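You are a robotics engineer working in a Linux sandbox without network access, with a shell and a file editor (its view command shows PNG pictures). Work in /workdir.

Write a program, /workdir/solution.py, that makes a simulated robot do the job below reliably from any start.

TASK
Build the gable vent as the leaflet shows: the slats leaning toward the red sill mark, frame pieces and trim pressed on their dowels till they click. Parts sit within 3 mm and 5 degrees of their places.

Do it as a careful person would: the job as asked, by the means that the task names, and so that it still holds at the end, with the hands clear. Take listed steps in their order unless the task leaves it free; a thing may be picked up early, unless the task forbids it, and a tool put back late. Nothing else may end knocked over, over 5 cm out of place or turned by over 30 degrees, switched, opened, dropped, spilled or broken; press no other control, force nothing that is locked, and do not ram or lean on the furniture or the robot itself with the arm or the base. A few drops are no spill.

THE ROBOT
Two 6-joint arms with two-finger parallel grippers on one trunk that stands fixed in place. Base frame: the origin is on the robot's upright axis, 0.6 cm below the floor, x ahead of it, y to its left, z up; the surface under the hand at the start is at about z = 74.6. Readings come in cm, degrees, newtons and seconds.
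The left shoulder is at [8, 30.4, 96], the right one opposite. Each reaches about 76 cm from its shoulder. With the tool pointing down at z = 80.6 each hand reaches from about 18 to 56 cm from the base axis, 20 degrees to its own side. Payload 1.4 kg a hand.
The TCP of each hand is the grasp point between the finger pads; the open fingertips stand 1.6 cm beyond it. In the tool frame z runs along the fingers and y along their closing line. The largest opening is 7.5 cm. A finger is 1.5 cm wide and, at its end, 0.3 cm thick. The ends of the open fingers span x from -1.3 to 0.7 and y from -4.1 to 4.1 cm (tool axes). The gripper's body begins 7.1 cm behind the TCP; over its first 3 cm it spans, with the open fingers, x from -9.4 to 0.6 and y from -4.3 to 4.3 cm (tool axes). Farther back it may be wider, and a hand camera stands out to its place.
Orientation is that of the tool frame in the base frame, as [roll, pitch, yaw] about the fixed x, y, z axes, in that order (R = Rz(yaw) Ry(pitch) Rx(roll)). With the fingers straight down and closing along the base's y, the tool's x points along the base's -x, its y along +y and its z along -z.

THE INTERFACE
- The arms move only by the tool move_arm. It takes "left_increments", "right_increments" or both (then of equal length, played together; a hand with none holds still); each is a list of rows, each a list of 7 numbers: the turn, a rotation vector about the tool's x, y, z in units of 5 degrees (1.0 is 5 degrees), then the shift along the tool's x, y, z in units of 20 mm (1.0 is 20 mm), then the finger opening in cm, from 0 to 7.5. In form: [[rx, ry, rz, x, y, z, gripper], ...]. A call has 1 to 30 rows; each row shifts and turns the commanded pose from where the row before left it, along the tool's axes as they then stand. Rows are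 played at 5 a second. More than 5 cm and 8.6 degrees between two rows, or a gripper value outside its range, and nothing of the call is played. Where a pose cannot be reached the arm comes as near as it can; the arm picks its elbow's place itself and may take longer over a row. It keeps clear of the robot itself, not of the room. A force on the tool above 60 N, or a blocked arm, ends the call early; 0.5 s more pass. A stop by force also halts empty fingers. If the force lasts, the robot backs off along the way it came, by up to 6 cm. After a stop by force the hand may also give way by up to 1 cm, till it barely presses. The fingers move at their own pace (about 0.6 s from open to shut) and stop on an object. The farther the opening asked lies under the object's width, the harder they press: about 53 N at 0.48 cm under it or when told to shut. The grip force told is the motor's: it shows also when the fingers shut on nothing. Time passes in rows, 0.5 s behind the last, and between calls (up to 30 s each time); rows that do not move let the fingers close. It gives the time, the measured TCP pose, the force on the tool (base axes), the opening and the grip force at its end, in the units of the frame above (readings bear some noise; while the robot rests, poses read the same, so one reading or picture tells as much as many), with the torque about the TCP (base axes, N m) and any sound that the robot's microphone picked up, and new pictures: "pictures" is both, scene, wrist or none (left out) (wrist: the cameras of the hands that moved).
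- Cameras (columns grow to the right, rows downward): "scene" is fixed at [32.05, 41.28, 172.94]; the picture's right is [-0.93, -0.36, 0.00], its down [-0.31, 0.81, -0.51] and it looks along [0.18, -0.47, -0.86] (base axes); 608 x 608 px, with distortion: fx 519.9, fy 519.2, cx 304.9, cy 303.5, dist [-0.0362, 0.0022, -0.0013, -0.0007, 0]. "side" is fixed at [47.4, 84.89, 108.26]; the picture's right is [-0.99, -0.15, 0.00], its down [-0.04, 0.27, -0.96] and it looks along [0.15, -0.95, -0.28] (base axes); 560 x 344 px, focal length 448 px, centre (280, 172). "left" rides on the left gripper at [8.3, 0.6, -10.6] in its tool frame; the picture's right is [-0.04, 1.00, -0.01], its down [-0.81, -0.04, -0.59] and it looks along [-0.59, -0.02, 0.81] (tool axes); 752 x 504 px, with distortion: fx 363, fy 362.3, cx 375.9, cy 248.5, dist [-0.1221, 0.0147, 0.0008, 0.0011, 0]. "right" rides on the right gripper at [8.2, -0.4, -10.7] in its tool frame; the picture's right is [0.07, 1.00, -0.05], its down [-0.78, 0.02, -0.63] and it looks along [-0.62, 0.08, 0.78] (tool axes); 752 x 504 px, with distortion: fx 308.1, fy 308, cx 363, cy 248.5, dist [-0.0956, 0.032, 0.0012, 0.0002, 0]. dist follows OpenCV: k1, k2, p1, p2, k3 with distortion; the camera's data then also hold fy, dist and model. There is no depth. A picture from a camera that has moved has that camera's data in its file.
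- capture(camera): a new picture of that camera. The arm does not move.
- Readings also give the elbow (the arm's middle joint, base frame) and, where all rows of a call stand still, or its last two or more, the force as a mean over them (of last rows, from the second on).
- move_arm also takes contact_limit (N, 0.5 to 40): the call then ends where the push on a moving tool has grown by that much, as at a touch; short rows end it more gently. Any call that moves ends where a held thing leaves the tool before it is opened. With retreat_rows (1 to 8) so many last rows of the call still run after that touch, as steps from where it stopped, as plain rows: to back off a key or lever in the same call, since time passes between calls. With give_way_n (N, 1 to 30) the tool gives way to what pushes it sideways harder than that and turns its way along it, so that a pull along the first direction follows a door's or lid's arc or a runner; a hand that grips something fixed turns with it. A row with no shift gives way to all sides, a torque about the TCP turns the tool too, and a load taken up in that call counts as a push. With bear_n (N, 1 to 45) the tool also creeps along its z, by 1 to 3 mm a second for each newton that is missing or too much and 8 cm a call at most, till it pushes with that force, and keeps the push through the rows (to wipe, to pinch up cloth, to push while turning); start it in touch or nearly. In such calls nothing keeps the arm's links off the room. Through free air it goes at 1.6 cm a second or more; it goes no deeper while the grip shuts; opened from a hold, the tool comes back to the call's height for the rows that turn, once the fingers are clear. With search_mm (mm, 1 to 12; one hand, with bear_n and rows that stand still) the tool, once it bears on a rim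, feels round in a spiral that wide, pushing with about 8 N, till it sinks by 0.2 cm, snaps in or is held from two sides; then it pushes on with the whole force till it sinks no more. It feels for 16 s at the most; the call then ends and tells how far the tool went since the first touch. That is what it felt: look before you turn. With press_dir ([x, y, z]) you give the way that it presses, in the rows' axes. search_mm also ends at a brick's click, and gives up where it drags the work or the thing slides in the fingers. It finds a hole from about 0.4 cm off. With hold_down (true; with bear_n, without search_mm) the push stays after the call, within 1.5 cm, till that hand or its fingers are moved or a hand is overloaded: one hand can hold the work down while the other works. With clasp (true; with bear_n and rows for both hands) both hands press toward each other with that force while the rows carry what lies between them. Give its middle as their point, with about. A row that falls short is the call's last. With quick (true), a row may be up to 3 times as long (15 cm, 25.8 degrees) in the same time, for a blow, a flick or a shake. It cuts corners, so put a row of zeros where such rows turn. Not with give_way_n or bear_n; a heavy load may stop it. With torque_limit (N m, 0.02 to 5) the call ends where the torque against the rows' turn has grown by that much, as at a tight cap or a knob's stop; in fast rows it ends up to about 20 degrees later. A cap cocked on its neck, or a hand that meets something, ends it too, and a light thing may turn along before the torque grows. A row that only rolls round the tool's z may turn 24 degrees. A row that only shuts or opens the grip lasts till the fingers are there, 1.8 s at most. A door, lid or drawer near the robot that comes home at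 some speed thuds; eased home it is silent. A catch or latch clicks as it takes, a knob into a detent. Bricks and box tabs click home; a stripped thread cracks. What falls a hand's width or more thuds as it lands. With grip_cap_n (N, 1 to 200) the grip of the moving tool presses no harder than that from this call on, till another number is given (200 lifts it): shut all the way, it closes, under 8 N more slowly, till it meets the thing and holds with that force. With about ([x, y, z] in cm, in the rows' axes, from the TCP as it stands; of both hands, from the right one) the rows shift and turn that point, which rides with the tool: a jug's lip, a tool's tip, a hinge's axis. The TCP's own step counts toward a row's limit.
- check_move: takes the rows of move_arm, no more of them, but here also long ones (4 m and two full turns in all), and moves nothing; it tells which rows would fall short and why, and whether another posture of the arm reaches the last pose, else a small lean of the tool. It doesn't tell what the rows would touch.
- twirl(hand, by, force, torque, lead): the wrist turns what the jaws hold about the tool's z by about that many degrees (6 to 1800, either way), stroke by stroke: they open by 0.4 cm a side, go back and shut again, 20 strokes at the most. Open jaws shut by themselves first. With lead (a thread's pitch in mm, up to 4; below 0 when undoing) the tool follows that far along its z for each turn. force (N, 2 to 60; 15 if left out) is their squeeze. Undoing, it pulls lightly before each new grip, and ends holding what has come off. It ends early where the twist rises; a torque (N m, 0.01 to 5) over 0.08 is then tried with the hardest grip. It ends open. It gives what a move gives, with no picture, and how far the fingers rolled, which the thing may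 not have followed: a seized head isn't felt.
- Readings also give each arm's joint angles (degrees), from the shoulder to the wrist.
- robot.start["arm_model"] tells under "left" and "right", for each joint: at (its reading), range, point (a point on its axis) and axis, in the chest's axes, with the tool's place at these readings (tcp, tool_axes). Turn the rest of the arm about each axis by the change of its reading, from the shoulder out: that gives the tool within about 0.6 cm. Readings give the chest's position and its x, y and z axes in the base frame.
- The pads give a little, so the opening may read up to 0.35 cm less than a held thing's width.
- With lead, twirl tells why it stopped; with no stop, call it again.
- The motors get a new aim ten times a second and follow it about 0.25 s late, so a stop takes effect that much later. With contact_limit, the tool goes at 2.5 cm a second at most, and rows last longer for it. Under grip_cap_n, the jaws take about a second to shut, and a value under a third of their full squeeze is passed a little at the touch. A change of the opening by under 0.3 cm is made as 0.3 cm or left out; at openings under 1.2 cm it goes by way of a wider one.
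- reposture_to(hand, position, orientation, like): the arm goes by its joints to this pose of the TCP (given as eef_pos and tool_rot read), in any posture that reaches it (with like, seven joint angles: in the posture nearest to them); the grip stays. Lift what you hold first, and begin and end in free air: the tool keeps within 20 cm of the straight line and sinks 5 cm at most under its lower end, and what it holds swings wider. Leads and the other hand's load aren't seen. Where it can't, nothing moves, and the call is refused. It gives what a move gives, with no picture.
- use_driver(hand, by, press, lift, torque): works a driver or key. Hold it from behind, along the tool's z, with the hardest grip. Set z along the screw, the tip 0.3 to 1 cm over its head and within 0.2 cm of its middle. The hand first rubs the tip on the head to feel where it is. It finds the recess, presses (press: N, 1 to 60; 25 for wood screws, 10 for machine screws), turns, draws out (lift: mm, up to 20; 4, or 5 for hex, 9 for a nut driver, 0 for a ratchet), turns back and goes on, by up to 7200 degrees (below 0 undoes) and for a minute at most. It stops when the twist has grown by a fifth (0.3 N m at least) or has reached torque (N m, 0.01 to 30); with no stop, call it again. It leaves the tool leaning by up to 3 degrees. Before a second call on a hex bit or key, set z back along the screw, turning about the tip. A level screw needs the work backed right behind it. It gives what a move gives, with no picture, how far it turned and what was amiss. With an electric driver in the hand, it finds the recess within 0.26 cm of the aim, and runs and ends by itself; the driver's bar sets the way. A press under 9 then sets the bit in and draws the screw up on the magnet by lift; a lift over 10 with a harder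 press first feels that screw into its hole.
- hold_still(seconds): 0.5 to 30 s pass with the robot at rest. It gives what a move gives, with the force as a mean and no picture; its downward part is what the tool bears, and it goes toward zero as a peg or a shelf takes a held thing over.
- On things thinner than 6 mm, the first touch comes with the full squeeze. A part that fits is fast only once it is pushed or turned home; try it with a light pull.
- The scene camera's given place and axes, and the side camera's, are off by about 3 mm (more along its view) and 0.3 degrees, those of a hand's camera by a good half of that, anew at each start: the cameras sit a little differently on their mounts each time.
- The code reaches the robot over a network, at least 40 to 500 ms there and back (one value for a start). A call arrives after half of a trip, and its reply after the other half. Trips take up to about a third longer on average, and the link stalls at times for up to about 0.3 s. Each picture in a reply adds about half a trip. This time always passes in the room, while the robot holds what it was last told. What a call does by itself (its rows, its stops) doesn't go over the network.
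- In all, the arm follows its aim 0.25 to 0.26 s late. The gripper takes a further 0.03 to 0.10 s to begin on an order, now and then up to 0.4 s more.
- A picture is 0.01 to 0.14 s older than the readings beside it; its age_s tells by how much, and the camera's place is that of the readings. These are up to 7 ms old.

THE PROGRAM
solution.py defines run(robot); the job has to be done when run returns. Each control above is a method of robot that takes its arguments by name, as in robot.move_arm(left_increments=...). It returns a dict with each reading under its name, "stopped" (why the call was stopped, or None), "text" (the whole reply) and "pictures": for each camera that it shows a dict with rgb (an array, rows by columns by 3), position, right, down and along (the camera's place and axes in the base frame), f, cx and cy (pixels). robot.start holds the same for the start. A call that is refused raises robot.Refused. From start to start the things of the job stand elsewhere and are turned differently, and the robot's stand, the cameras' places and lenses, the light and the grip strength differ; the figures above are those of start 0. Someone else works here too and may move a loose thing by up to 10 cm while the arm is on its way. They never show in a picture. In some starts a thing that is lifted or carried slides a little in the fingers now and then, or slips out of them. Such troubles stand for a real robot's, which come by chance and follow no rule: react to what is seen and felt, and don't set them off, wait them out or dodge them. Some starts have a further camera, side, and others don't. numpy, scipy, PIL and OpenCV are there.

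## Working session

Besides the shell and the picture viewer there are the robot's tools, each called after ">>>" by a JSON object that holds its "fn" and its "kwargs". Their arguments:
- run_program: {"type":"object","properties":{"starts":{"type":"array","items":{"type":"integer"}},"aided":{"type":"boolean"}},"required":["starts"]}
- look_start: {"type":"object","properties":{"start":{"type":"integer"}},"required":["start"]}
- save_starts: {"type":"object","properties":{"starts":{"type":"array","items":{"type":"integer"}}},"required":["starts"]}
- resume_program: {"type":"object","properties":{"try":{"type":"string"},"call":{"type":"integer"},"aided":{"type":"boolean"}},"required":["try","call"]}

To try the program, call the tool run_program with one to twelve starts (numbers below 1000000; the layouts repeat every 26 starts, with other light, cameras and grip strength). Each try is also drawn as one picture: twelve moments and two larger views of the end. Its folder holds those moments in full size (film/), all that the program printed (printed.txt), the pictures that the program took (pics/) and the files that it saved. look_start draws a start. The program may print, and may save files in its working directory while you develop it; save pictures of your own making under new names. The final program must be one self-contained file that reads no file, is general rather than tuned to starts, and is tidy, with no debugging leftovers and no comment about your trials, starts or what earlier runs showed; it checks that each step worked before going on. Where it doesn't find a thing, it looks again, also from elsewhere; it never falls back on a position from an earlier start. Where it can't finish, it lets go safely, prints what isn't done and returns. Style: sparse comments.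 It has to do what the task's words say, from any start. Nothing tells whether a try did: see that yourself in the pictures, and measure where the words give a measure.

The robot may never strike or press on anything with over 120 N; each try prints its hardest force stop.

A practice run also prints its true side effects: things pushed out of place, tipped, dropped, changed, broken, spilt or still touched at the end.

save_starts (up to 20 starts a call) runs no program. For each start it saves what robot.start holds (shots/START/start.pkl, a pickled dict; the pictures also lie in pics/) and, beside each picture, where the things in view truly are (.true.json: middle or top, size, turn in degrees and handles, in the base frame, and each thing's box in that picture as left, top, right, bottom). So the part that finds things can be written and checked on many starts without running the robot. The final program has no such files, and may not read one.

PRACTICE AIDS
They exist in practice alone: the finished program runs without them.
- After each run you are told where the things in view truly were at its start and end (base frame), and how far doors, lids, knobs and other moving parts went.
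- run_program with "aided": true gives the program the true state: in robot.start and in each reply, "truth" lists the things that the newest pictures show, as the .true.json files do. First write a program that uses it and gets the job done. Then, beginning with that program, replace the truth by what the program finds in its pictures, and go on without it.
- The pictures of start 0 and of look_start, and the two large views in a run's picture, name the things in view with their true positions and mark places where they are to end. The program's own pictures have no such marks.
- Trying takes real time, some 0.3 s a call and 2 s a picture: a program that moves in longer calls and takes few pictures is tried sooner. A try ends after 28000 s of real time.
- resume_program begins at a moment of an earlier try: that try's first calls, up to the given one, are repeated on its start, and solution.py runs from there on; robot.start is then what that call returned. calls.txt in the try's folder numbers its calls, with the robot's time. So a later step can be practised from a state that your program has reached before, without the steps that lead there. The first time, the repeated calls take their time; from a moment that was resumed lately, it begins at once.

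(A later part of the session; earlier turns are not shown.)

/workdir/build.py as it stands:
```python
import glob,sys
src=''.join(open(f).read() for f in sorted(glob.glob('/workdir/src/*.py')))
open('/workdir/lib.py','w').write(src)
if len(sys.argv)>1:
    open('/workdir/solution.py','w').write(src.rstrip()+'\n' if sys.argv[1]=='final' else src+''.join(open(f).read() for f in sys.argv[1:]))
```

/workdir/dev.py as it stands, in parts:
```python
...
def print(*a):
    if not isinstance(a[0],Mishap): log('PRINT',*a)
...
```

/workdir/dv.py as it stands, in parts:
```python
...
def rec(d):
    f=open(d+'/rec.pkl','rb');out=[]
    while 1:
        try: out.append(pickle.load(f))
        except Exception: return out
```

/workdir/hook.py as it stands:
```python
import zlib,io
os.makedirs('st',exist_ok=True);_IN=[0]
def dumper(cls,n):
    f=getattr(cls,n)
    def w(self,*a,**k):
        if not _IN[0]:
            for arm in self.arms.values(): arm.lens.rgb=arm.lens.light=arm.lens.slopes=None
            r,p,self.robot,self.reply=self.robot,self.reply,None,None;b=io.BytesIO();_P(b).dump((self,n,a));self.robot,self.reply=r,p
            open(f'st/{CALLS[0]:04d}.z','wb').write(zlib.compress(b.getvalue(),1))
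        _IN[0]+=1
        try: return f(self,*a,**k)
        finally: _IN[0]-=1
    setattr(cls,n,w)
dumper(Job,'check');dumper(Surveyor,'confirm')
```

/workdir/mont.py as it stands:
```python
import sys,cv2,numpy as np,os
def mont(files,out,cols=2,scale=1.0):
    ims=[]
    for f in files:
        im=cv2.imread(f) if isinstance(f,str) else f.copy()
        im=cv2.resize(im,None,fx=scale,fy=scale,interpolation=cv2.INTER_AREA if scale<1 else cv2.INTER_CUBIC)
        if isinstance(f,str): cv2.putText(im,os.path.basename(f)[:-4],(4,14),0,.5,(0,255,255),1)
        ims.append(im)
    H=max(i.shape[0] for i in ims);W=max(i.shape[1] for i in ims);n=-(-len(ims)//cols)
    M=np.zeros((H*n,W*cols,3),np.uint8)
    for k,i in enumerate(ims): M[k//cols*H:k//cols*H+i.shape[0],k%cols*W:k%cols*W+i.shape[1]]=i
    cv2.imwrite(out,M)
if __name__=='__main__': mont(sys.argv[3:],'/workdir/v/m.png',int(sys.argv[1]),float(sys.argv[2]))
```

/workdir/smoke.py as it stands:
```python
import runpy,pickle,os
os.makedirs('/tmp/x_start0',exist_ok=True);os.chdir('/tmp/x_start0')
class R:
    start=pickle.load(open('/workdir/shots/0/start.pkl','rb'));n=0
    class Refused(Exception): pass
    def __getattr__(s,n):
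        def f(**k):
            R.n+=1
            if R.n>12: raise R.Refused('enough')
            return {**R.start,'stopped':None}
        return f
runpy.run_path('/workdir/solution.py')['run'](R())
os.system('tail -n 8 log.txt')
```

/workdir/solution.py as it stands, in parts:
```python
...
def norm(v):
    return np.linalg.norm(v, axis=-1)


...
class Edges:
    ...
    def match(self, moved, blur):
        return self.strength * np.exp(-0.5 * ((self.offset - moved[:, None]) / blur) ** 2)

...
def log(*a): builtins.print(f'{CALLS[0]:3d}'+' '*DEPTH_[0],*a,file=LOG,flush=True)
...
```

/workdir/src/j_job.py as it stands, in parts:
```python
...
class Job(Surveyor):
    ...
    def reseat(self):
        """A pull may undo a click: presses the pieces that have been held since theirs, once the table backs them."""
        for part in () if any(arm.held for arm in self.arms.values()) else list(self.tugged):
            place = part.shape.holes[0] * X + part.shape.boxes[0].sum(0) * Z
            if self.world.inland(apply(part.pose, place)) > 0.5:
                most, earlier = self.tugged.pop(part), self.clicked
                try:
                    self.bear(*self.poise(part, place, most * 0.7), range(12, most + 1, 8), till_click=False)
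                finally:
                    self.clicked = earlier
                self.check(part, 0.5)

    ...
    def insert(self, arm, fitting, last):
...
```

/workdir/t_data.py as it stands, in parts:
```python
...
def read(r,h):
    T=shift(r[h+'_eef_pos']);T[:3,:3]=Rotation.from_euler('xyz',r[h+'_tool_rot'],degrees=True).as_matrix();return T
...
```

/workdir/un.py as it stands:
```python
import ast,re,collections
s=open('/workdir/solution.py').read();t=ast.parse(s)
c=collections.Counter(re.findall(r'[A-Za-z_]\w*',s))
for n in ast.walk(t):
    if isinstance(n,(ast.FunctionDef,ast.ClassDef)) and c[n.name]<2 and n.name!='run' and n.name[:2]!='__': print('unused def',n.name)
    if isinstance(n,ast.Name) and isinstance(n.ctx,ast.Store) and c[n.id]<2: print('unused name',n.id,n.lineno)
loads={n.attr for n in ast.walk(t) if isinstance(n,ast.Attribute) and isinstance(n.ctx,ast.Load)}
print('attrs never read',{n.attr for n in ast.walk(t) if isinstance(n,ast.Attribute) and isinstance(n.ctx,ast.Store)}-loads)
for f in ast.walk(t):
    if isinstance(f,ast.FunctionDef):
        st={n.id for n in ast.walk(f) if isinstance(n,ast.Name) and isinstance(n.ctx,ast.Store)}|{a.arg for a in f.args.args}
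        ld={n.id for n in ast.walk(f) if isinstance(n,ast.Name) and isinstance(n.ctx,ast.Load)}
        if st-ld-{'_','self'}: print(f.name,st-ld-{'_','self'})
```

>>> {"fn": "resume_program", "kwargs": {"try": "057_start656", "call": 831, "aided": true}}

```text
start 656: the program ran to its end; ended at 1513 s after 12 calls; force stops 0; side effects: none; picture: runs/062_start656/film.png
truly, at the start (base frame, cm): screened back frame middle [53.4, 0.6, 75.9], turned 95.0 degrees; cedar slat middle [35.4, -26.5, 78.3], turned 97.0 degrees; cedar slat middle [39.1, -26.0, 78.3], turned 97.0 degrees; cedar slat middle [42.9, -25.5, 78.3], turned 97.0 degrees; cedar slat middle [46.6, -25.1, 78.3], turned 97.0 degrees; cedar slat middle [50.4, -24.6, 78.3], turned 97.0 degrees; left jamb middle [42.7, 18.1, 78.7], turned -93.0 degrees; right jamb middle [43.2, 23.5, 78.7], turned -85.0 degrees; frame rail middle [54.6, -25.4, 78.7], turned -81.0 degrees; frame rail middle [58.2, -23.2, 78.7], turned 104.0 degrees; long trim middle [42.5, 40.4, 76.5], turned 94.0 degrees; long trim middle [42.3, 32.0, 76.5], turned -87.0 degrees; short trim middle [51.8, -41.5, 76.5], turned -20.0 degrees; short trim middle [66.8, -34.9, 76.4], turned -7.0 degrees; jamb board middle [43.8, 29.7, 77.2], turned -86.0 degrees; slat board middle [49.6, -29.5, 77.2], turned -83.0 degrees
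truly, at the end (base frame, cm): screened back frame middle [38.9, -1.3, 75.9], turned 92.0 degrees; cedar slat middle [30.3, -1.5, 78.4], turned 92.0 degrees; cedar slat middle [38.9, -1.3, 78.4], turned 92.0 degrees; cedar slat middle [43.2, -1.0, 78.4], turned 92.0 degrees; cedar slat middle [47.4, -0.9, 78.4], turned 92.0 degrees; cedar slat middle [34.6, -1.4, 78.4], turned 92.0 degrees; left jamb middle [39.2, -9.8, 79.0], turned 92.0 degrees; right jamb middle [38.6, 7.3, 79.0], turned 92.0 degrees; frame rail middle [26.5, -1.7, 79.0], turned -88.0 degrees; frame rail middle [51.3, -0.8, 79.0], turned -88.0 degrees; long trim middle [42.5, 40.4, 76.5], turned 94.0 degrees; long trim middle [39.2, -10.1, 81.7], turned 92.0 degrees; short trim middle [51.8, -41.5, 76.5], turned -20.0 degrees; short trim middle [66.8, -34.9, 76.4], turned -7.0 degrees; slat board middle [49.6, -29.5, 77.2], turned -83.0 degrees; jamb board middle [43.8, 29.7, 77.2], turned -86.0 degrees
[('long trim', [42.5, 40.4, 76.5]), ('long trim', [39.3, -10.1, 81.9])]
[38.78, -10.83, 86.3] [-3.9, -0.9, 2.1] None
[38.85, -10.72, 85.66] [-0.3, 0.6, 2.9] None
[38.76, -10.81, 84.8] [-1.5, -2.3, 1.4] None
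[38.79, -10.74, 84.04] [1.1, -0.2, 2.5] None
[38.78, -10.77, 83.93] [3.2, 2.4, 8.5] snap
[38.75, -10.72, 83.9] [3.6, 1.5, 13.0] None
[38.74, -10.67, 83.87] [2.5, 0.4, 16.0] None
[('long trim', [42.5, 40.4, 76.5]), ('long trim', [39.2, -10.1, 81.7])]
```

```bash
cd /workdir && python3 build.py dev.py hook.py && python3 smoke.py | tail -3; python3 - <<'E'
import sys; sys.path.insert(0,'/workdir')
import dv
for n,m,k,a in dv.rec('/workdir/runs/059_start396'):
    if 336<n<347: print(n,m,a.get('left_contact_force'),a.get('heard'),a.get('stopped'))
E
```

```text
 12  PRINT enough
 12 PRINT Not done: left jamb, right jamb, head rail, sill rail, slat 5, slat 4, slat 3, slat 2, slat 1, left trim, right trim, head trim, sill trim
 12 END 1s 1cpu MB 148
337 move_arm [0.4, 0.5, 1.6] None None
338 move_arm [-0.1, 0.0, 2.1] None None
339 move_arm [0.4, -0.8, 13.6] None None
340 move_arm [0.8, 0.2, 23.0] None None
341 move_arm [0.2, 0.3, 27.4] None None
342 move_arm [-1.8, -0.3, 34.7] None None
343 move_arm [-0.8, -0.9, 42.7] None None
344 move_arm [-1.7, 1.7, 4.1] None None
345 move_arm [-1.4, 0.3, -2.0] None None
346 hold_still [-0.8, -0.3, -1.8] None None
```

```bash
cd /workdir && sed -i 's/if self.world.inland(apply(part.pose, place)) > 0.5:/if self.world.inland(apply(part.pose, place)) > 2:/' src/j_job.py && python3 build.py final && python3 un.py && cp solution.py /tmp/final_ctx15_a.py && python3 build.py dev.py hook.py && python3 smoke.py | tail -2; df -h /workdir | tail -1
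```

```text
attrs never read set()
 12 PRINT Not done: left jamb, right jamb, head rail, sill rail, slat 5, slat 4, slat 3, slat 2, slat 1, left trim, right trim, head trim, sill trim
 12 END 1s 1cpu MB 150
/dev/vda        252G   25G   58G  30% /
```

>>> {"fn": "run_program", "kwargs": {"starts": [656,344,292,682,625,599,261,65,201,15], "aided": true}}

```text
start 656: the program ran to its end; ended at 1870 s after 1074 calls; force stops 0; side effects: none; picture: runs/063_start656/film.png
truly, at the start (base frame, cm): screened back frame middle [53.4, 0.6, 75.9], turned 95.0 degrees; cedar slat middle [35.4, -26.5, 78.3], turned 97.0 degrees; cedar slat middle [39.1, -26.0, 78.3], turned 97.0 degrees; cedar slat middle [42.9, -25.5, 78.3], turned 97.0 degrees; cedar slat middle [46.6, -25.1, 78.3], turned 97.0 degrees; cedar slat middle [50.4, -24.6, 78.3], turned 97.0 degrees; left jamb middle [42.7, 18.1, 78.7], turned -93.0 degrees; right jamb middle [43.2, 23.5, 78.7], turned -85.0 degrees; frame rail middle [54.6, -25.4, 78.7], turned -81.0 degrees; frame rail middle [58.2, -23.2, 78.7], turned 104.0 degrees; long trim middle [42.5, 40.4, 76.5], turned 94.0 degrees; long trim middle [42.3, 32.0, 76.5], turned -87.0 degrees; short trim middle [51.8, -41.5, 76.5], turned -20.0 degrees; short trim middle [66.8, -34.9, 76.4], turned -7.0 degrees; jamb board middle [43.8, 29.7, 77.2], turned -86.0 degrees; slat board middle [49.6, -29.5, 77.2], turned -83.0 degrees
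truly, at the end (base frame, cm): screened back frame middle [40.4, 0.2, 75.9], turned 91.0 degrees; cedar slat middle [31.8, 0.2, 78.4], turned 91.0 degrees; cedar slat middle [36.1, 0.2, 78.4], turned 91.0 degrees; cedar slat middle [44.7, 0.3, 78.4], turned 91.0 degrees; cedar slat middle [48.9, 0.4, 78.4], turned 91.0 degrees; cedar slat middle [40.4, 0.2, 78.4], turned 91.0 degrees; left jamb middle [40.6, -8.3, 79.0], turned 91.0 degrees; right jamb middle [40.3, 8.8, 79.0], turned 91.0 degrees; frame rail middle [28.0, 0.0, 79.0], turned -89.0 degrees; frame rail middle [52.8, 0.5, 79.0], turned -89.0 degrees; long trim middle [40.6, -8.6, 81.7], turned 91.0 degrees; long trim middle [40.3, 9.1, 81.7], turned -89.0 degrees; short trim middle [28.0, 0.0, 81.7], turned 91.0 degrees; short trim middle [52.8, 0.5, 81.7], turned 91.0 degrees; jamb board middle [43.8, 29.7, 77.2], turned -86.0 degrees

start 344: the program ran to its end; ended at 2424 s after 1118 calls; force stops 0; side effects: none; picture: runs/063_start344/film.png
truly, at the start (base frame, cm): screened back frame middle [53.4, 0.6, 75.9], turned 95.0 degrees; cedar slat middle [35.4, -26.4, 78.3], turned 97.0 degrees; cedar slat middle [39.1, -26.0, 78.3], turned 97.0 degrees; cedar slat middle [42.9, -25.5, 78.3], turned 97.0 degrees; cedar slat middle [46.6, -25.0, 78.3], turned 97.0 degrees; cedar slat middle [50.4, -24.6, 78.3], turned 97.0 degrees; left jamb middle [42.7, 18.1, 78.7], turned -93.0 degrees; right jamb middle [43.2, 23.5, 78.7], turned -85.0 degrees; frame rail middle [54.6, -25.4, 78.7], turned -81.0 degrees; frame rail middle [58.2, -23.2, 78.7], turned 104.0 degrees; long trim middle [42.5, 40.4, 76.5], turned 94.0 degrees; long trim middle [42.3, 32.0, 76.5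], turned -87.0 degrees; short trim middle [51.8, -41.5, 76.5], turned -20.0 degrees; short trim middle [66.8, -34.9, 76.4], turned -7.0 degrees; slat board middle [49.6, -29.5, 77.2], turned -83.0 degrees; jamb board middle [43.7, 29.7, 77.2], turned -86.0 degrees
truly, at the end (base frame, cm): screened back frame middle [40.7, -0.3, 75.9], turned 90.0 degrees; cedar slat middle [40.7, -0.4, 78.4], turned 90.0 degrees; cedar slat middle [44.9, -0.3, 78.4], turned 90.0 degrees; cedar slat middle [49.2, -0.3, 78.4], turned 90.0 degrees; cedar slat middle [36.4, -0.3, 78.4], turned -90.0 degrees; cedar slat middle [32.1, -0.4, 78.4], turned 90.0 degrees; left jamb middle [40.7, -8.9, 79.0], turned 90.0 degrees; right jamb middle [40.7, 8.3, 79.0], turned 90.0 degrees; frame rail middle [28.3, -0.2, 79.0], turned -90.0 degrees; frame rail middle [53.1, -0.4, 79.0], turned -90.0 degrees; long trim middle [40.7, 8.6, 81.7], turned 90.0 degrees; long trim middle [40.7, -9.2, 81.7], turned -90.0 degrees; short trim middle [28.3, -0.2, 81.7], turned 90.0 degrees; short trim middle [53.1, -0.4, 81.7], turned 89.0 degrees; jamb board middle [43.7, 29.7, 77.2], turned -86.0 degrees

start 292: the program ran to its end; ended at 2077 s after 1106 calls; force stops 0; side effects: none; picture: runs/063_start292/film.png
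truly, at the start (base frame, cm): screened back frame middle [53.4, 0.6, 75.9], turned 95.0 degrees; cedar slat middle [35.4, -26.5, 78.3], turned 97.0 degrees; cedar slat middle [39.1, -26.0, 78.3], turned 97.0 degrees; cedar slat middle [42.9, -25.5, 78.3], turned 97.0 degrees; cedar slat middle [46.6, -25.1, 78.3], turned 97.0 degrees; cedar slat middle [50.4, -24.6, 78.3], turned 97.0 degrees; left jamb middle [42.7, 18.1, 78.7], turned -93.0 degrees; right jamb middle [43.2, 23.5, 78.7], turned -85.0 degrees; frame rail middle [54.6, -25.4, 78.7], turned -81.0 degrees; frame rail middle [58.2, -23.2, 78.7], turned 104.0 degrees; long trim middle [42.5, 40.4, 76.5], turned 94.0 degrees; long trim middle [42.3, 32.0, 76.5], turned -87.0 degrees; short trim middle [51.8, -41.5, 76.5], turned -20.0 degrees; short trim middle [66.8, -34.9, 76.4], turned -7.0 degrees; jamb board middle [43.8, 29.7, 77.2], turned -86.0 degrees; slat board middle [49.6, -29.5, 77.2], turned -83.0 degrees
truly, at the end (base frame, cm): screened back frame middle [39.9, 0.0, 75.9], turned 90.0 degrees; cedar slat middle [39.8, 0.1, 78.4], turned 90.0 degrees; cedar slat middle [44.1, -0.1, 78.4], turned 90.0 degrees; cedar slat middle [48.4, 0.1, 78.4], turned 90.0 degrees; cedar slat middle [35.5, -0.1, 78.4], turned 90.0 degrees; cedar slat middle [31.3, -0.1, 78.4], turned 90.0 degrees; left jamb middle [39.8, -8.6, 79.0], turned 90.0 degrees; right jamb middle [39.9, 8.5, 79.0], turned 90.0 degrees; frame rail middle [27.4, 0.0, 79.0], turned -90.0 degrees; frame rail middle [52.3, 0.0, 79.0], turned 90.0 degrees; long trim middle [39.9, 8.8, 81.7], turned 90.0 degrees; long trim middle [39.8, -8.9, 81.7], turned -90.0 degrees; short trim middle [27.4, 0.0, 81.7], turned 90.0 degrees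; short trim middle [52.3, 0.0, 81.7], turned 90.0 degrees; jamb board middle [43.8, 29.7, 77.2], turned -86.0 degrees

start 682: the program ran to its end; ended at 1981 s after 1092 calls; force stops 0; side effects: none; picture: runs/063_start682/film.png
truly, at the start (base frame, cm): screened back frame middle [53.4, 0.6, 75.9], turned 95.0 degrees; cedar slat middle [35.4, -26.5, 78.3], turned 97.0 degrees; cedar slat middle [39.1, -26.0, 78.3], turned 97.0 degrees; cedar slat middle [42.9, -25.5, 78.3], turned 97.0 degrees; cedar slat middle [46.6, -25.1, 78.3], turned 97.0 degrees; cedar slat middle [50.4, -24.6, 78.3], turned 97.0 degrees; left jamb middle [42.7, 18.1, 78.7], turned -93.0 degrees; right jamb middle [43.2, 23.5, 78.7], turned -85.0 degrees; frame rail middle [54.6, -25.4, 78.7], turned -81.0 degrees; frame rail middle [58.2, -23.2, 78.7], turned 104.0 degrees; long trim middle [42.5, 40.4, 76.5], turned 94.0 degrees; long trim middle [42.3, 32.0, 76.5], turned -87.0 degrees; short trim middle [51.8, -41.5, 76.5], turned -20.0 degrees; short trim middle [66.8, -34.9, 76.4], turned -7.0 degrees; jamb board middle [43.8, 29.7, 77.2], turned -86.0 degrees; slat board middle [49.6, -29.5, 77.2], turned -83.0 degrees
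truly, at the end (base frame, cm): screened back frame middle [40.7, -1.2, 75.9], turned 91.0 degrees; cedar slat middle [32.1, -1.3, 78.4], turned 91.0 degrees; cedar slat middle [36.4, -1.3, 78.4], turned 91.0 degrees; cedar slat middle [40.7, -1.1, 78.4], turned 91.0 degrees; cedar slat middle [44.9, -1.0, 78.4], turned 91.0 degrees; cedar slat middle [49.2, -1.0, 78.4], turned -89.0 degrees; left jamb middle [40.8, -9.7, 79.0], turned 91.0 degrees; right jamb middle [40.6, 7.4, 79.0], turned 91.0 degrees; frame rail middle [28.3, -1.4, 79.0], turned -89.0 degrees; frame rail middle [53.1, -1.0, 79.0], turned -89.0 degrees; long trim middle [40.6, 7.7, 81.7], turned 91.0 degrees; long trim middle [40.8, -10.0, 81.7], turned 91.0 degrees; short trim middle [28.3, -1.4, 81.7], turned 91.0 degrees; short trim middle [53.1, -1.0, 81.7], turned 91.0 degrees; jamb board middle [43.8, 29.7, 77.2], turned -86.0 degrees

start 625: the program ran to its end; ended at 1834 s after 967 calls; force stops 0; side effects: none; picture: runs/063_start625/film.png
truly, at the start (base frame, cm): screened back frame middle [56.8, 0.7, 75.0], turned -88.0 degrees; cedar slat middle [38.3, -25.8, 77.4], turned 82.0 degrees; cedar slat middle [41.7, -27.2, 77.4], turned 82.0 degrees; cedar slat middle [45.3, -27.7, 77.4], turned 82.0 degrees; cedar slat middle [48.9, -28.3, 77.4], turned 82.0 degrees; cedar slat middle [51.2, -28.5, 77.4], turned 82.0 degrees; left jamb middle [43.3, 27.5, 77.7], turned 96.0 degrees; right jamb middle [41.7, 19.3, 77.7], turned 107.0 degrees; frame rail middle [57.5, -30.7, 77.7], turned 93.0 degrees; frame rail middle [67.0, -26.5, 75.8], turned 37.0 degrees; long trim middle [48.8, 42.8, 75.6], turned -74.0 degrees; long trim middle [45.0, 34.5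, 75.6], turned 99.0 degrees; short trim middle [40.4, -42.6, 75.6], turned -157.0 degrees; short trim middle [67.8, -38.3, 75.2], turned 72.0 degrees; jamb board middle [46.6, 32.3, 76.3], turned -73.0 degrees; slat board middle [50.5, -33.2, 76.3], turned -98.0 degrees
truly, at the end (base frame, cm): screened back frame middle [42.0, -1.9, 75.0], turned -7.0 degrees; cedar slat middle [43.0, 6.3, 77.4], turned -7.0 degrees; cedar slat middle [42.6, 2.2, 77.4], turned -7.0 degrees; cedar slat middle [42.1, -1.9, 77.4], turned 173.0 degrees; cedar slat middle [41.6, -5.9, 77.4], turned 173.0 degrees; cedar slat middle [41.0, -10.0, 77.4], turned 173.0 degrees; left jamb middle [33.8, -0.9, 78.0], turned -7.0 degrees; right jamb middle [50.2, -2.8, 78.0], turned -7.0 degrees; frame rail middle [43.4, 10.0, 78.0], turned 173.0 degrees; frame rail middle [40.6, -13.8, 78.0], turned 173.0 degrees; long trim middle [50.5, -2.9, 80.7], turned 173.0 degrees; long trim middle [33.5, -0.9, 80.7], turned -7.0 degrees; short trim middle [43.4, 10.0, 80.7], turned 174.0 degrees; short trim middle [40.6, -13.8, 80.7], turned 174.0 degrees; slat board middle [48.6, -32.9, 76.3], turned -102.0 degrees; jamb board middle [46.6, 32.3, 76.3], turned -73.0 degrees

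start 599: the program ran to its end; ended at 1542 s after 836 calls; force stops 0; side effects: none; picture: runs/063_start599/film.png
truly, at the start (base frame, cm): screened back frame middle [56.8, 0.7, 75.0], turned -88.0 degrees; cedar slat middle [38.3, -25.8, 77.4], turned 82.0 degrees; cedar slat middle [41.7, -27.2, 77.4], turned 82.0 degrees; cedar slat middle [45.3, -27.7, 77.4], turned 82.0 degrees; cedar slat middle [48.9, -28.3, 77.4], turned 82.0 degrees; cedar slat middle [51.2, -28.5, 77.4], turned 82.0 degrees; left jamb middle [43.3, 27.5, 77.7], turned 96.0 degrees; right jamb middle [41.7, 19.3, 77.7], turned 107.0 degrees; frame rail middle [57.5, -30.7, 77.7], turned 93.0 degrees; frame rail middle [67.0, -26.5, 75.8], turned 37.0 degrees; long trim middle [48.8, 42.8, 75.6], turned -74.0 degrees; long trim middle [45.0, 34.5, 75.6], turned 99.0 degrees; short trim middle [40.4, -42.6, 75.6], turned -157.0 degrees; short trim middle [67.8, -38.3, 75.2], turned 72.0 degrees; jamb board middle [46.6, 32.3, 76.3], turned -73.0 degrees; slat board middle [50.5, -33.2, 76.3], turned -98.0 degrees
truly, at the end (base frame, cm): screened back frame middle [41.1, -1.9, 75.0], turned -5.0 degrees; cedar slat middle [41.9, 6.3, 77.4], turned -5.0 degrees; cedar slat middle [41.5, 2.2, 77.4], turned -5.0 degrees; cedar slat middle [41.0, -1.9, 77.4], turned -5.0 degrees; cedar slat middle [40.7, -6.0, 77.4], turned 175.0 degrees; cedar slat middle [40.3, -10.1, 77.4], turned 175.0 degrees; left jamb middle [32.9, -1.2, 78.0], turned -5.0 degrees; right jamb middle [49.3, -2.7, 78.0], turned -5.0 degrees; frame rail middle [42.2, 10.0, 78.0], turned 175.0 degrees; frame rail middle [40.0, -13.9, 78.0], turned 175.0 degrees; long trim middle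 [49.6, -2.7, 80.7], turned 175.0 degrees; long trim middle [32.6, -1.1, 80.7], turned -5.0 degrees; short trim middle [42.2, 10.0, 80.7], turned 175.0 degrees; short trim middle [40.0, -13.9, 80.7], turned 174.0 degrees; jamb board middle [46.6, 32.3, 76.3], turned -73.0 degrees; slat board middle [49.6, -32.7, 76.3], turned -99.0 degrees

start 261: the program ran to its end; ended at 2096 s after 1061 calls; force stops 0; side effects: none; picture: runs/063_start261/film.png
truly, at the start (base frame, cm): screened back frame middle [56.8, 0.7, 75.0], turned -88.0 degrees; cedar slat middle [38.3, -25.8, 77.4], turned 82.0 degrees; cedar slat middle [41.7, -27.2, 77.4], turned 82.0 degrees; cedar slat middle [45.3, -27.7, 77.4], turned 82.0 degrees; cedar slat middle [48.9, -28.3, 77.4], turned 82.0 degrees; cedar slat middle [51.2, -28.5, 77.4], turned 82.0 degrees; left jamb middle [43.3, 27.5, 77.7], turned 96.0 degrees; right jamb middle [41.7, 19.3, 77.7], turned 107.0 degrees; frame rail middle [57.5, -30.7, 77.7], turned 93.0 degrees; frame rail middle [67.0, -26.5, 75.8], turned 37.0 degrees; long trim middle [48.8, 42.8, 75.6], turned -74.0 degrees; long trim middle [45.0, 34.5, 75.6], turned 99.0 degrees; short trim middle [40.4, -42.6, 75.6], turned -157.0 degrees; short trim middle [67.8, -38.3, 75.2], turned 73.0 degrees; jamb board middle [46.6, 32.3, 76.3], turned -73.0 degrees; slat board middle [50.5, -33.2, 76.3], turned -98.0 degrees
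truly, at the end (base frame, cm): screened back frame middle [41.0, -1.5, 75.0], turned -6.0 degrees; cedar slat middle [42.0, 6.7, 77.4], turned -6.0 degrees; cedar slat middle [41.5, 2.7, 77.4], turned -6.0 degrees; cedar slat middle [41.0, -1.4, 77.4], turned 174.0 degrees; cedar slat middle [40.6, -5.5, 77.4], turned 174.0 degrees; cedar slat middle [40.2, -9.6, 77.4], turned 174.0 degrees; left jamb middle [32.8, -0.6, 78.0], turned -6.0 degrees; right jamb middle [49.2, -2.4, 78.0], turned -6.0 degrees; frame rail middle [42.3, 10.4, 78.0], turned 174.0 degrees; frame rail middle [39.7, -13.4, 78.0], turned 174.0 degrees; long trim middle [49.5, -2.4, 80.7], turned 174.0 degrees; long trim middle [32.5, -0.6, 80.7], turned -6.0 degrees; short trim middle [42.3, 10.4, 80.7], turned 174.0 degrees; short trim middle [39.7, -13.4, 80.7], turned 174.0 degrees; jamb board middle [46.6, 32.3, 76.3], turned -73.0 degrees; slat board middle [50.2, -32.4, 76.3], turned -98.0 degrees

start 65: the program ran to its end; ended at 1237 s after 743 calls; force stops 0; side effects: none; picture: runs/063_start65/film.png
truly, at the start (base frame, cm): screened back frame middle [56.6, -13.7, 74.9], turned -96.0 degrees; cedar slat middle [28.1, -32.2, 77.3], turned 83.0 degrees; cedar slat middle [31.7, -32.6, 77.3], turned 83.0 degrees; cedar slat middle [35.3, -33.1, 77.3], turned 82.0 degrees; cedar slat middle [38.9, -33.6, 77.3], turned 83.0 degrees; cedar slat middle [42.5, -34.0, 77.3], turned 83.0 degrees; left jamb middle [41.9, 8.6, 77.6], turned -119.0 degrees; right jamb middle [47.4, 15.4, 77.6], turned 79.0 degrees; frame rail middle [48.6, -34.3, 77.6], turned 85.0 degrees; frame rail middle [52.7, -36.7, 77.6], turned 78.0 degrees; long trim middle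 [55.1, 32.8, 75.5], turned 86.0 degrees; long trim middle [46.6, 23.2, 75.5], turned -114.0 degrees; short trim middle [30.8, -49.7, 75.5], turned -88.0 degrees; short trim middle [48.0, -51.2, 75.5], turned 81.0 degrees; slat board middle [40.6, -38.4, 76.2], turned -97.0 degrees; jamb board middle [48.0, 20.6, 76.2], turned -95.0 degrees
truly, at the end (base frame, cm): screened back frame middle [42.3, -11.2, 74.9], turned -103.0 degrees; cedar slat middle [50.3, -12.9, 77.3], turned -103.0 degrees; cedar slat middle [46.3, -12.0, 77.3], turned 77.0 degrees; cedar slat middle [42.3, -11.1, 77.3], turned -103.0 degrees; cedar slat middle [38.3, -10.3, 77.3], turned 77.0 degrees; cedar slat middle [34.3, -9.4, 77.3], turned 77.0 degrees; left jamb middle [44.1, -3.2, 77.9], turned -103.0 degrees; right jamb middle [40.4, -19.2, 77.9], turned -103.0 degrees; frame rail middle [53.9, -13.9, 77.9], turned -103.0 degrees; frame rail middle [30.7, -8.5, 77.9], turned -103.0 degrees; long trim middle [44.2, -2.9, 80.5], turned 77.0 degrees; long trim middle [40.4, -19.4, 80.5], turned -103.0 degrees; short trim middle [53.9, -13.9, 80.5], turned -103.0 degrees; short trim middle [30.7, -8.5, 80.5], turned 77.0 degrees; slat board middle [40.6, -38.4, 76.2], turned -97.0 degrees

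start 201: the program ran to its end; ended at 1453 s after 913 calls; force stops 0; side effects: none; picture: runs/063_start201/film.png
truly, at the start (base frame, cm): screened back frame middle [50.5, -4.0, 75.0], turned -107.0 degrees; cedar slat middle [25.1, -27.9, 77.3], turned 85.0 degrees; cedar slat middle [28.7, -28.2, 77.3], turned 85.0 degrees; cedar slat middle [31.7, -29.5, 77.3], turned 92.0 degrees; cedar slat middle [36.0, -28.9, 77.3], turned 85.0 degrees; cedar slat middle [39.6, -29.2, 77.3], turned 85.0 degrees; left jamb middle [48.4, 22.6, 77.6], turned 93.0 degrees; right jamb middle [49.5, 16.5, 77.6], turned 91.0 degrees; frame rail middle [45.6, -28.1, 77.6], turned -96.0 degrees; frame rail middle [55.1, -30.0, 76.8], turned 82.0 degrees; long trim middle [49.4, 38.9, 75.5], turned -96.0 degrees; long trim middle [47.2, 33.5, 75.5], turned -97.0 degrees; short trim middle [32.7, -49.5, 75.2], turned -95.0 degrees; short trim middle [51.1, -45.2, 75.5], turned 171.0 degrees; jamb board middle [48.1, 28.0, 76.2], turned -90.0 degrees; slat board middle [37.9, -33.7, 76.2], turned -95.0 degrees
truly, at the end (base frame, cm): screened back frame middle [40.7, -3.7, 75.0], turned -115.0 degrees; cedar slat middle [40.8, -3.6, 77.3], turned 65.0 degrees; cedar slat middle [33.2, -0.3, 77.3], turned 65.0 degrees; cedar slat middle [37.0, -1.9, 77.3], turned -115.0 degrees; cedar slat middle [44.4, -5.5, 77.3], turned 65.0 degrees; cedar slat middle [48.3, -7.1, 77.3], turned 65.0 degrees; left jamb middle [44.1, 3.8, 77.9], turned -115.0 degrees; right jamb middle [37.3, -11.2, 77.9], turned -115.0 degrees; frame rail middle [51.6, -8.7, 77.9], turned -115.0 degrees; frame rail middle [29.8, 1.3, 77.9], turned 66.0 degrees; long trim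 middle [37.2, -11.4, 80.6], turned -115.0 degrees; long trim middle [44.3, 4.1, 80.6], turned -114.0 degrees; short trim middle [51.6, -8.7, 80.6], turned 65.0 degrees; short trim middle [29.8, 1.3, 80.6], turned -115.0 degrees; slat board middle [37.7, -33.7, 76.3], turned -95.0 degrees; jamb board middle [48.1, 28.0, 76.3], turned -90.0 degrees

start 15: the program ran to its end; ended at 2109 s after 1176 calls; force stops 0; side effects: none; picture: runs/063_start15/film.png
truly, at the start (base frame, cm): screened back frame middle [61.4, -8.8, 75.8], turned 179.0 degrees; cedar slat middle [41.1, -36.1, 78.2], turned 92.0 degrees; cedar slat middle [44.8, -36.0, 78.2], turned 92.0 degrees; cedar slat middle [48.5, -35.9, 78.2], turned 92.0 degrees; cedar slat middle [52.2, -37.7, 78.2], turned 91.0 degrees; cedar slat middle [56.0, -35.7, 78.2], turned 92.0 degrees; left jamb middle [49.4, 12.5, 78.6], turned -89.0 degrees; right jamb middle [50.1, 20.4, 78.6], turned 96.0 degrees; frame rail middle [61.4, -33.9, 78.6], turned 102.0 degrees; frame rail middle [69.0, -33.8, 78.6], turned -105.0 degrees; long trim middle [58.7, 37.5, 76.4], turned -68.0 degrees; long trim middle [47.1, 27.2, 76.4], turned -93.0 degrees; short trim middle [48.1, -49.9, 76.4], turned 179.0 degrees; short trim middle [71.5, -49.1, 76.3], turned 162.0 degrees; jamb board middle [51.5, 24.8, 77.2], turned -90.0 degrees
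truly, at the end (base frame, cm): screened back frame middle [43.8, -9.9, 75.8], turned 0.0 degrees; cedar slat middle [44.0, -1.4, 78.2], turned 180.0 degrees; cedar slat middle [43.8, -5.6, 78.3], turned 180.0 degrees; cedar slat middle [43.8, -9.8, 78.2], turned 0.0 degrees; cedar slat middle [43.8, -14.1, 78.2], turned 180.0 degrees; cedar slat middle [43.7, -18.3, 78.2], turned 0.0 degrees; left jamb middle [35.4, -9.8, 78.9], turned 0.0 degrees; right jamb middle [52.3, -9.9, 78.9], turned 0.0 degrees; frame rail middle [43.9, 2.4, 78.9], turned 180.0 degrees; frame rail middle [43.8, -22.1, 78.9], turned 0.0 degrees; long trim middle [35.1, -9.8, 81.6], turned 180.0 degrees; long trim middle [52.6, -9.9, 81.6], turned 180.0 degrees; short trim middle [43.9, 2.4, 81.6], turned 179.0 degrees; short trim middle [43.8, -22.1, 81.6], turned 180.0 degrees; slat board middle [53.4, -40.6, 77.2], turned -91.0 degrees; jamb board middle [51.5, 24.8, 77.2], turned -90.0 degrees
```

```bash
cd /workdir && python3 build.py final && ls -d runs/063*; for d in runs/063_*; do echo "== $d"; grep "MISHAP\|PRINT\|CRASH\|frame_grasp\|END\|stopped" $d/log.txt | cut -c1-110; echo "bears: $(grep -c ' bear ' $d/log.txt) snaps: $(grep -c 'heard' $d/log.txt)"; done
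```

```text
runs/063_start15
runs/063_start201
runs/063_start261
runs/063_start292
runs/063_start344
runs/063_start599
runs/063_start625
runs/063_start65
runs/063_start656
runs/063_start682
== runs/063_start15
 42  frame_grasp  -> frame@[61 -9 75] G(r c5.5 [ 0.3 -0.1  0.   0.6  1.2  0.   0. ])  12.5s
407    MISHAP things have moved near the slat
426  frame_grasp  -> left jamb@[33 -9 78] G(r c1.6 [ 0.1 -0.5 -6.6  2.9  1.3  0.   0. ])  23.1s
518    MISHAP things have moved near the slat
890    MISHAP the short trim isn't where it should be
918   MISHAP no grasp on a short trim
946   MISHAP no grasp on a short trim
968   MISHAP no grasp on a short trim
991    MISHAP the short trim isn't where it should be
1011   MISHAP no grasp on a short trim
1039   MISHAP no grasp on a short trim
1176 PRINT The vent is built.
1176 END 2674s 406cpu MB 477
bears: 9 snaps: 8
== runs/063_start201
 44  frame_grasp  -> frame@[50 -4 74] G(l c5.1 [-0.7  0.  -0.2  0.6  1.3  0.   0. ])  11.0s
154    MISHAP the fingers didn't get round the right jamb
357   MISHAP out of the right arm's reach
913 PRINT The vent is built.
913 END 2117s 284cpu MB 437
bears: 8 snaps: 8
== runs/063_start261
 40  frame_grasp  -> frame@[57  1 74] G(r c12.0 [ 1.  -2.2 32.3  0.4  0.8  0.   0. ])  12.0s
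570    !! stopped : stopped in row 6 (left hand): the held thing left the tool; the commanded pose is now the 
570    !! stopped in row 6 (left hand) : the held thing left the tool; the commanded pose is now the measured 
570    MISHAP the long trim slipped out of the fingers
712   MISHAP no grasp on a short trim
738   MISHAP no grasp on a short trim
771    MISHAP the short trim doesn't come free
806    MISHAP the short trim doesn't come free
844    MISHAP the short trim doesn't come free
880    MISHAP the short trim doesn't come free
1061 PRINT The vent is built.
1061 END 2563s 321cpu MB 465
bears: 8 snaps: 8
== runs/063_start292
 40  frame_grasp  -> frame@[53  1 75] G(r c5.2 [-0.4  0.2 -0.2  0.6  1.3  0.   0. ])  12.1s
122    MISHAP out of the right arm's reach
437  frame_grasp  -> right jamb@[40  8 78] G(l c1.9 [-0.6  0.7  2.5  3.   1.3  0.   0. ])  24.3s
452  frame_grasp  -> right jamb@[34  7 79] G(l c1.7 [-0.5  0.6  7.2  3.1  1.3  0.   0. ])  25.3s
594  frame_grasp  -> right jamb@[32  8 79] G(l c2.3 [-0.1 -3.3  3.3  3.2  1.3  0.   0. ])  27.7s
694  frame_grasp  -> rail@[44  2 79] G(l c2.2 [-0.1  1.7 -7.1  3.1  1.3  0.   0. ])  26.0s
794  frame_grasp  -> left jamb@[36 -9 79] G(r c3.0 [-0.2  1.1 -7.5  1.9  1.3  0.   0. ])  27.2s
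809  frame_grasp  -> rail@[26 -3 79] G(r c2.0 [ 0.6 -0.3 -4.3  2.1  1.3  0.   0. ])  25.3s
1106 PRINT The vent is built.
1106 END 2832s 533cpu MB 443
bears: 13 snaps: 8
== runs/063_start344
 41  frame_grasp  -> frame@[53  0 75] G(l c5.2 [ 0.3 -0.2 -0.   0.6  1.3  0.   0. ])  11.9s
125    MISHAP the fingers didn't get round the right jamb
230    !! stopped : stopped in row 5 (right hand): the held thing left the tool; the commanded pose is now the
230    !! stopped in row 5 (right hand) : the held thing left the tool; the commanded pose is now the measured
230    MISHAP the rail slipped out of the fingers
437  frame_grasp  -> right jamb@[41  8 78] G(l c1.9 [-0.5  0.8  2.7  2.9  1.3  0.   0. ])  22.5s
578  frame_grasp  -> right jamb@[33  7 78] G(l c2.3 [-0.4 -3.4  3.8  3.2  1.3  0.   0. ])  24.8s
681  frame_grasp  -> rail@[46  3 78] G(l c2.2 [ 0.4 -1.5  7.5  2.9  1.3  0.   0. ])  25.1s
829  frame_grasp  -> right jamb@[30  5 78] G(l c3.0 [-0.8  1.  -2.1  1.3  1.3  0.   0. ])  29.6s
1118 PRINT The vent is built.
1118 END 2998s 445cpu MB 481
bears: 12 snaps: 8
== runs/063_start599
 40  frame_grasp  -> frame@[57  0 75] G(r c12.5 [ 0.7 -3.1 30.7  0.4  0.9  0.   0. ])  11.8s
 56  frame_grasp  -> frame@[43 -2 75] G(r c5.1 [ 0.4 -0.2 -0.2  0.6  1.2  0.   0. ])  11.9s
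672   MISHAP no grasp on a short trim
698   MISHAP no grasp on a short trim
836 PRINT The vent is built.
836 END 2115s 278cpu MB 479
bears: 8 snaps: 8
== runs/063_start625
 40  frame_grasp  -> frame@[57  1 75] G(r c11.1 [ 0.5 -1.9 31.4  0.4  1.3  0.   0. ])  12.1s
178   MISHAP the rail isn't where it should be
701   MISHAP no grasp on a short trim
727   MISHAP no grasp on a short trim
749    MISHAP the short trim isn't where it should be
778   MISHAP no grasp on a short trim
806   MISHAP no grasp on a short trim
832   MISHAP no grasp on a short trim
967 PRINT The vent is built.
967 END 2414s 348cpu MB 457
bears: 8 snaps: 8
== runs/063_start65
 40  frame_grasp  -> frame@[ 57 -14  74] G(r c5.1 [ 0.4 -0.2 -0.4  0.6  1.3  0.   0. ])  12.2s
 64    !! stopped : stopped in row 6 (left hand): the held thing left the tool; the commanded pose is now the 
 64    !! stopped in row 6 (left hand) : the held thing left the tool; the commanded pose is now the measured 
 64    MISHAP the left jamb slipped out of the fingers
743 PRINT The vent is built.
743 END 1834s 259cpu MB 470
bears: 8 snaps: 8
== runs/063_start656
 40  frame_grasp  -> frame@[53  1 75] G(r c5.2 [-0.8  0.3  0.1  0.6  1.2  0.   0. ])  11.6s
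135    MISHAP the right jamb isn't where it should be
312  frame_grasp  -> right jamb@[46  9 78] G(l c2.1 [-1.   1.4 -1.2  3.1  1.3  0.   0. ])  19.0s
554  frame_grasp  -> right jamb@[34  7 78] G(l c2.4 [-0.5 -3.2  5.6  3.2  1.3  0.   0. ])  26.1s
675    MISHAP the fingers didn't get round the slat
771  frame_grasp  -> right jamb@[30  6 78] G(l c3.0 [-0.4  0.9 -4.5  1.3  1.3  0.   0. ])  26.4s
785  frame_grasp  -> rail@[26 -1 79] G(r c2.0 [ 0.5 -0.4 -3.6  2.1  1.3  0.   0. ])  24.3s
1074 PRINT The vent is built.
1074 END 2700s 480cpu MB 449
bears: 12 snaps: 8
== runs/063_start682
 40  frame_grasp  -> frame@[53  1 75] G(r c5.2 [-0.1  0.3 -0.1  0.6  1.3  0.   0. ])  11.9s
112    MISHAP the right jamb isn't where it should be
298  frame_grasp  -> right jamb@[45  8 79] G(l c2.1 [-1.   1.  -1.2  2.9  1.3  0.   0. ])  19.4s
561  frame_grasp  -> rail@[44  1 79] G(l c2.3 [ 0.3 -2.   6.9  3.1  1.3  0.   0. ])  25.8s
796  frame_grasp  -> long trim@[ 36 -10  82] G(r c2.5 [ 0.  -0.6 -1.2  1.4  1.3  0.   0. ])  29.3s
809  frame_grasp  -> rail@[27 -4 79] G(r c2.0 [-1.   0.2  4.4  2.1  1.3  0.   0. ])  25.7s
813   MISHAP things have moved near the frame
830  frame_grasp  -> rail@[27 -4 79] G(r c2.0 [-0.3  0.2  4.9  2.1  1.3  0.   0. ])  27.1s
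846  frame_grasp  -> rail@[26  1 79] G(r c2.1 [-0.4  0.3  2.4  2.1  1.3  0.   0. ])  27.1s
956    !! stopped : stopped in row 8 (right hand): the held thing left the tool; the commanded pose is now the
956    !! stopped in row 8 (right hand) : the held thing left the tool; the commanded pose is now the measured
956    MISHAP the short trim slipped out of the fingers
1092 PRINT The vent is built.
1092 END 2712s 506cpu MB 479
bears: 12 snaps: 8
```

```bash
cd /workdir && python3 - <<'E'
import sys,glob,re; sys.path.insert(0,'/workdir')
import dv,numpy as np
for d in sorted(glob.glob('/workdir/runs/063_*')):
    R={r[0]:r for r in dv.rec(d)};L=open(d+'/log.txt').read().split('\n');last=None;out=[]
    for l in L:
        m=re.match(r'\s*(\d+)\s+(reseat|press|bear)\b',l)
        if not m: continue
        if m[2]=='bear' and last in('reseat','bear*'):
            n=int(m[1]);F=[];T=[];P=[];k=n
            while R[k+1][1]=='move_arm':
                k+=1;a=R[k][3];F.append(max(np.linalg.norm(a[s+'_contact_force']) for s in('left','right')))
                for t in a.get('truth') or []:
                    if t['name'][:3]=='scr': T.append(t['tilt']);P.append(t['centre'])
            out.append(f"{n}:F{max(F):.0f} tilt{max(T,default=-1)} moved{np.linalg.norm(np.subtract(P[0],P[-1])) if P else -1:.1f}");last='bear*'
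        else: last=m[2]
    allF=max(np.linalg.norm(r[3][s+'_contact_force']) for r in R.values() for s in('left','right') if s+'_contact_force' in r[3])
    tl=max(t['tilt'] for r in R.values() for t in r[3].get('truth') or [] if t['name'][:3]=='scr')
    print(d[14:],f'maxF {allF:.0f} max frame tilt {tl}',out)
E
python3 un.py; md5sum solution.py /tmp/final_ctx15_a.py; awk 'length>130' solution.py | wc -l; grep -n "open(\|pickle\|truth\|import " solution.py; sed -n '/    def fill/,/    def occupant/p;/    def bring_frame/,/    def fetch/p' solution.py; cp -r src /tmp/src_ctx15_a; cp solution.py final_064.txt; ls runs | sed 's/.*start//' | sort -n | tail -3
```

```text
063_start15 maxF 43 max frame tilt 0 ['394:F20 tilt0 moved0.0', '442:F43 tilt0 moved0.0', '748:F22 tilt0 moved0.0', '799:F23 tilt0 moved0.0', '875:F22 tilt0 moved0.0']
063_start201 maxF 22 max frame tilt 0 ['129:F22 tilt0 moved0.0', '296:F19 tilt0 moved0.0', '412:F21 tilt0 moved0.0', '709:F21 tilt0 moved0.0']
063_start261 maxF 29 max frame tilt 0 ['552:F22 tilt0 moved0.0', '627:F23 tilt0 moved0.0', '703:F22 tilt0 moved0.0', '1013:F22 tilt0 moved0.0']
063_start292 maxF 46 max frame tilt 0 ['213:F21 tilt0 moved0.0', '471:F43 tilt0 moved0.0', '610:F42 tilt0 moved0.0', '714:F45 tilt0 moved0.0', '827:F46 tilt0 moved0.0', '843:F46 tilt0 moved0.0']
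063_start344 maxF 47 max frame tilt 0 ['455:F43 tilt0 moved0.0', '596:F43 tilt0 moved0.0', '703:F47 tilt0 moved0.0', '846:F43 tilt0 moved0.0']
063_start599 maxF 28 max frame tilt 0 ['228:F24 tilt0 moved0.0']
063_start625 maxF 38 max frame tilt 0 ['618:F21 tilt0 moved0.0', '917:F23 tilt0 moved0.0']
063_start65 maxF 30 max frame tilt 0 []
063_start656 maxF 43 max frame tilt 0 ['329:F43 tilt0 moved0.0', '570:F42 tilt0 moved0.0', '803:F43 tilt0 moved0.0', '818:F43 tilt0 moved0.0', '934:F23 tilt0 moved0.0', '985:F23 tilt0 moved0.0', '1059:F22 tilt0 moved0.0']
063_start682 maxF 46 max frame tilt 0 ['259:F23 tilt0 moved0.0', '316:F43 tilt0 moved0.0', '577:F43 tilt0 moved0.0', '758:F24 tilt0 moved0.0', '866:F46 tilt0 moved0.0', '881:F44 tilt0 moved0.0']
attrs never read set()
02a81ac6b4946da5670d922f846ceef8  solution.py
02a81ac6b4946da5670d922f846ceef8  /tmp/final_ctx15_a.py
0
2:import contextlib
3:import copy
4:import itertools
6:import cv2
7:import numpy as np
8:from scipy.ndimage import grey_erosion
9:from scipy.spatial.transform import Rotation
    def fill(self, seat):
        fitting, seen = self.occupant(seat), 0
        for arm in self.arms.values() if fitting else ():
            if arm.held:
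                self.set_down(arm)
            seen = self.oversee(arm, fitting.part, fitting.part.pose, seen)
        if not seat.part:
            holder = next((arm for arm in self.arms.values() if arm.held), None)
            self.secure(fitting or self.mount(self.get_ready(holder or self.fetch(seat), seat), seat))
        self.check(seat.part, 0.5)
        self.reseat()

    def occupant(self, seat):
    def bring_frame(self):
        """Slides the frame to where the hands reach the seats that are left."""
        world, frame, seats = self.world, self.world.frame, [seat for seat in self.seats if not seat.part]
        for _ in range(0 if any(arm.held for arm in self.arms.values()) else 6):
            way = self.planner.frame_way(seats, 0.5 if len(world.stack(frame)) == 1 else 4)
            piece, grasp, way = self.planner.frame_grasp(way) if len(way) > 1 else (None, None, way)
            if not grasp:
                return
            arm, tight = grasp.arm, self.planner.side_room(way[1:]).min() < 0.7
            self.close_on(frame, grasp)
            if piece is not frame:
                self.tugged[piece] = 44
            stops, grip = [frame.pose, *way[1:], way[-1]], frame.local
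            tools = np.vstack([line(a, b, 1.2, 4) for a, b in zip(stops, stops[1:])]) @ inv(grip)
            ahead = unit(np.diff([arm.pose, *tools], axis=0)[:, :3, 3] * (1, 1, 0))
            try:
                self.push(arm, tools, min(len(world.stack(frame)) - 1, 3) * ahead, Z)
            finally:
                pose = arm.pose @ grip
                middle = np.r_[pose[:2, 3], world.table + frame.shape.half[2]]
                frame.put(shift(middle) @ turn("z", heading(pose[:2, 0])), (0.02, 0.02, 3), (0.7, 0.7, 0.02))
                self.let_go(arm, grasp.opening - arm.width)
                self.withdraw(arm, unit(Z - arm.pose[:3, 2]), 9)
                if tight:
                    self.mistrust(frame.middle)
            self.confirm(frame, arm.side, "scene")
            if tight:
                self.survey()

    def reseat(self):
        """A pull may undo a click: presses the pieces that have been held since theirs, once the table backs them."""
        for part in () if any(arm.held for arm in self.arms.values()) else list(self.tugged):
            place = part.shape.holes[0] * X + part.shape.boxes[0].sum(0) * Z
            if self.world.inland(apply(part.pose, place)) > 2:
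                most, earlier = self.tugged.pop(part), self.clicked
                try:
                    self.bear(*self.poise(part, place, most * 0.7), range(12, most + 1, 8), till_click=False)
                finally:
                    self.clicked = earlier
                self.check(part, 0.5)

    def fetch(self, seat):
670
674
682
```

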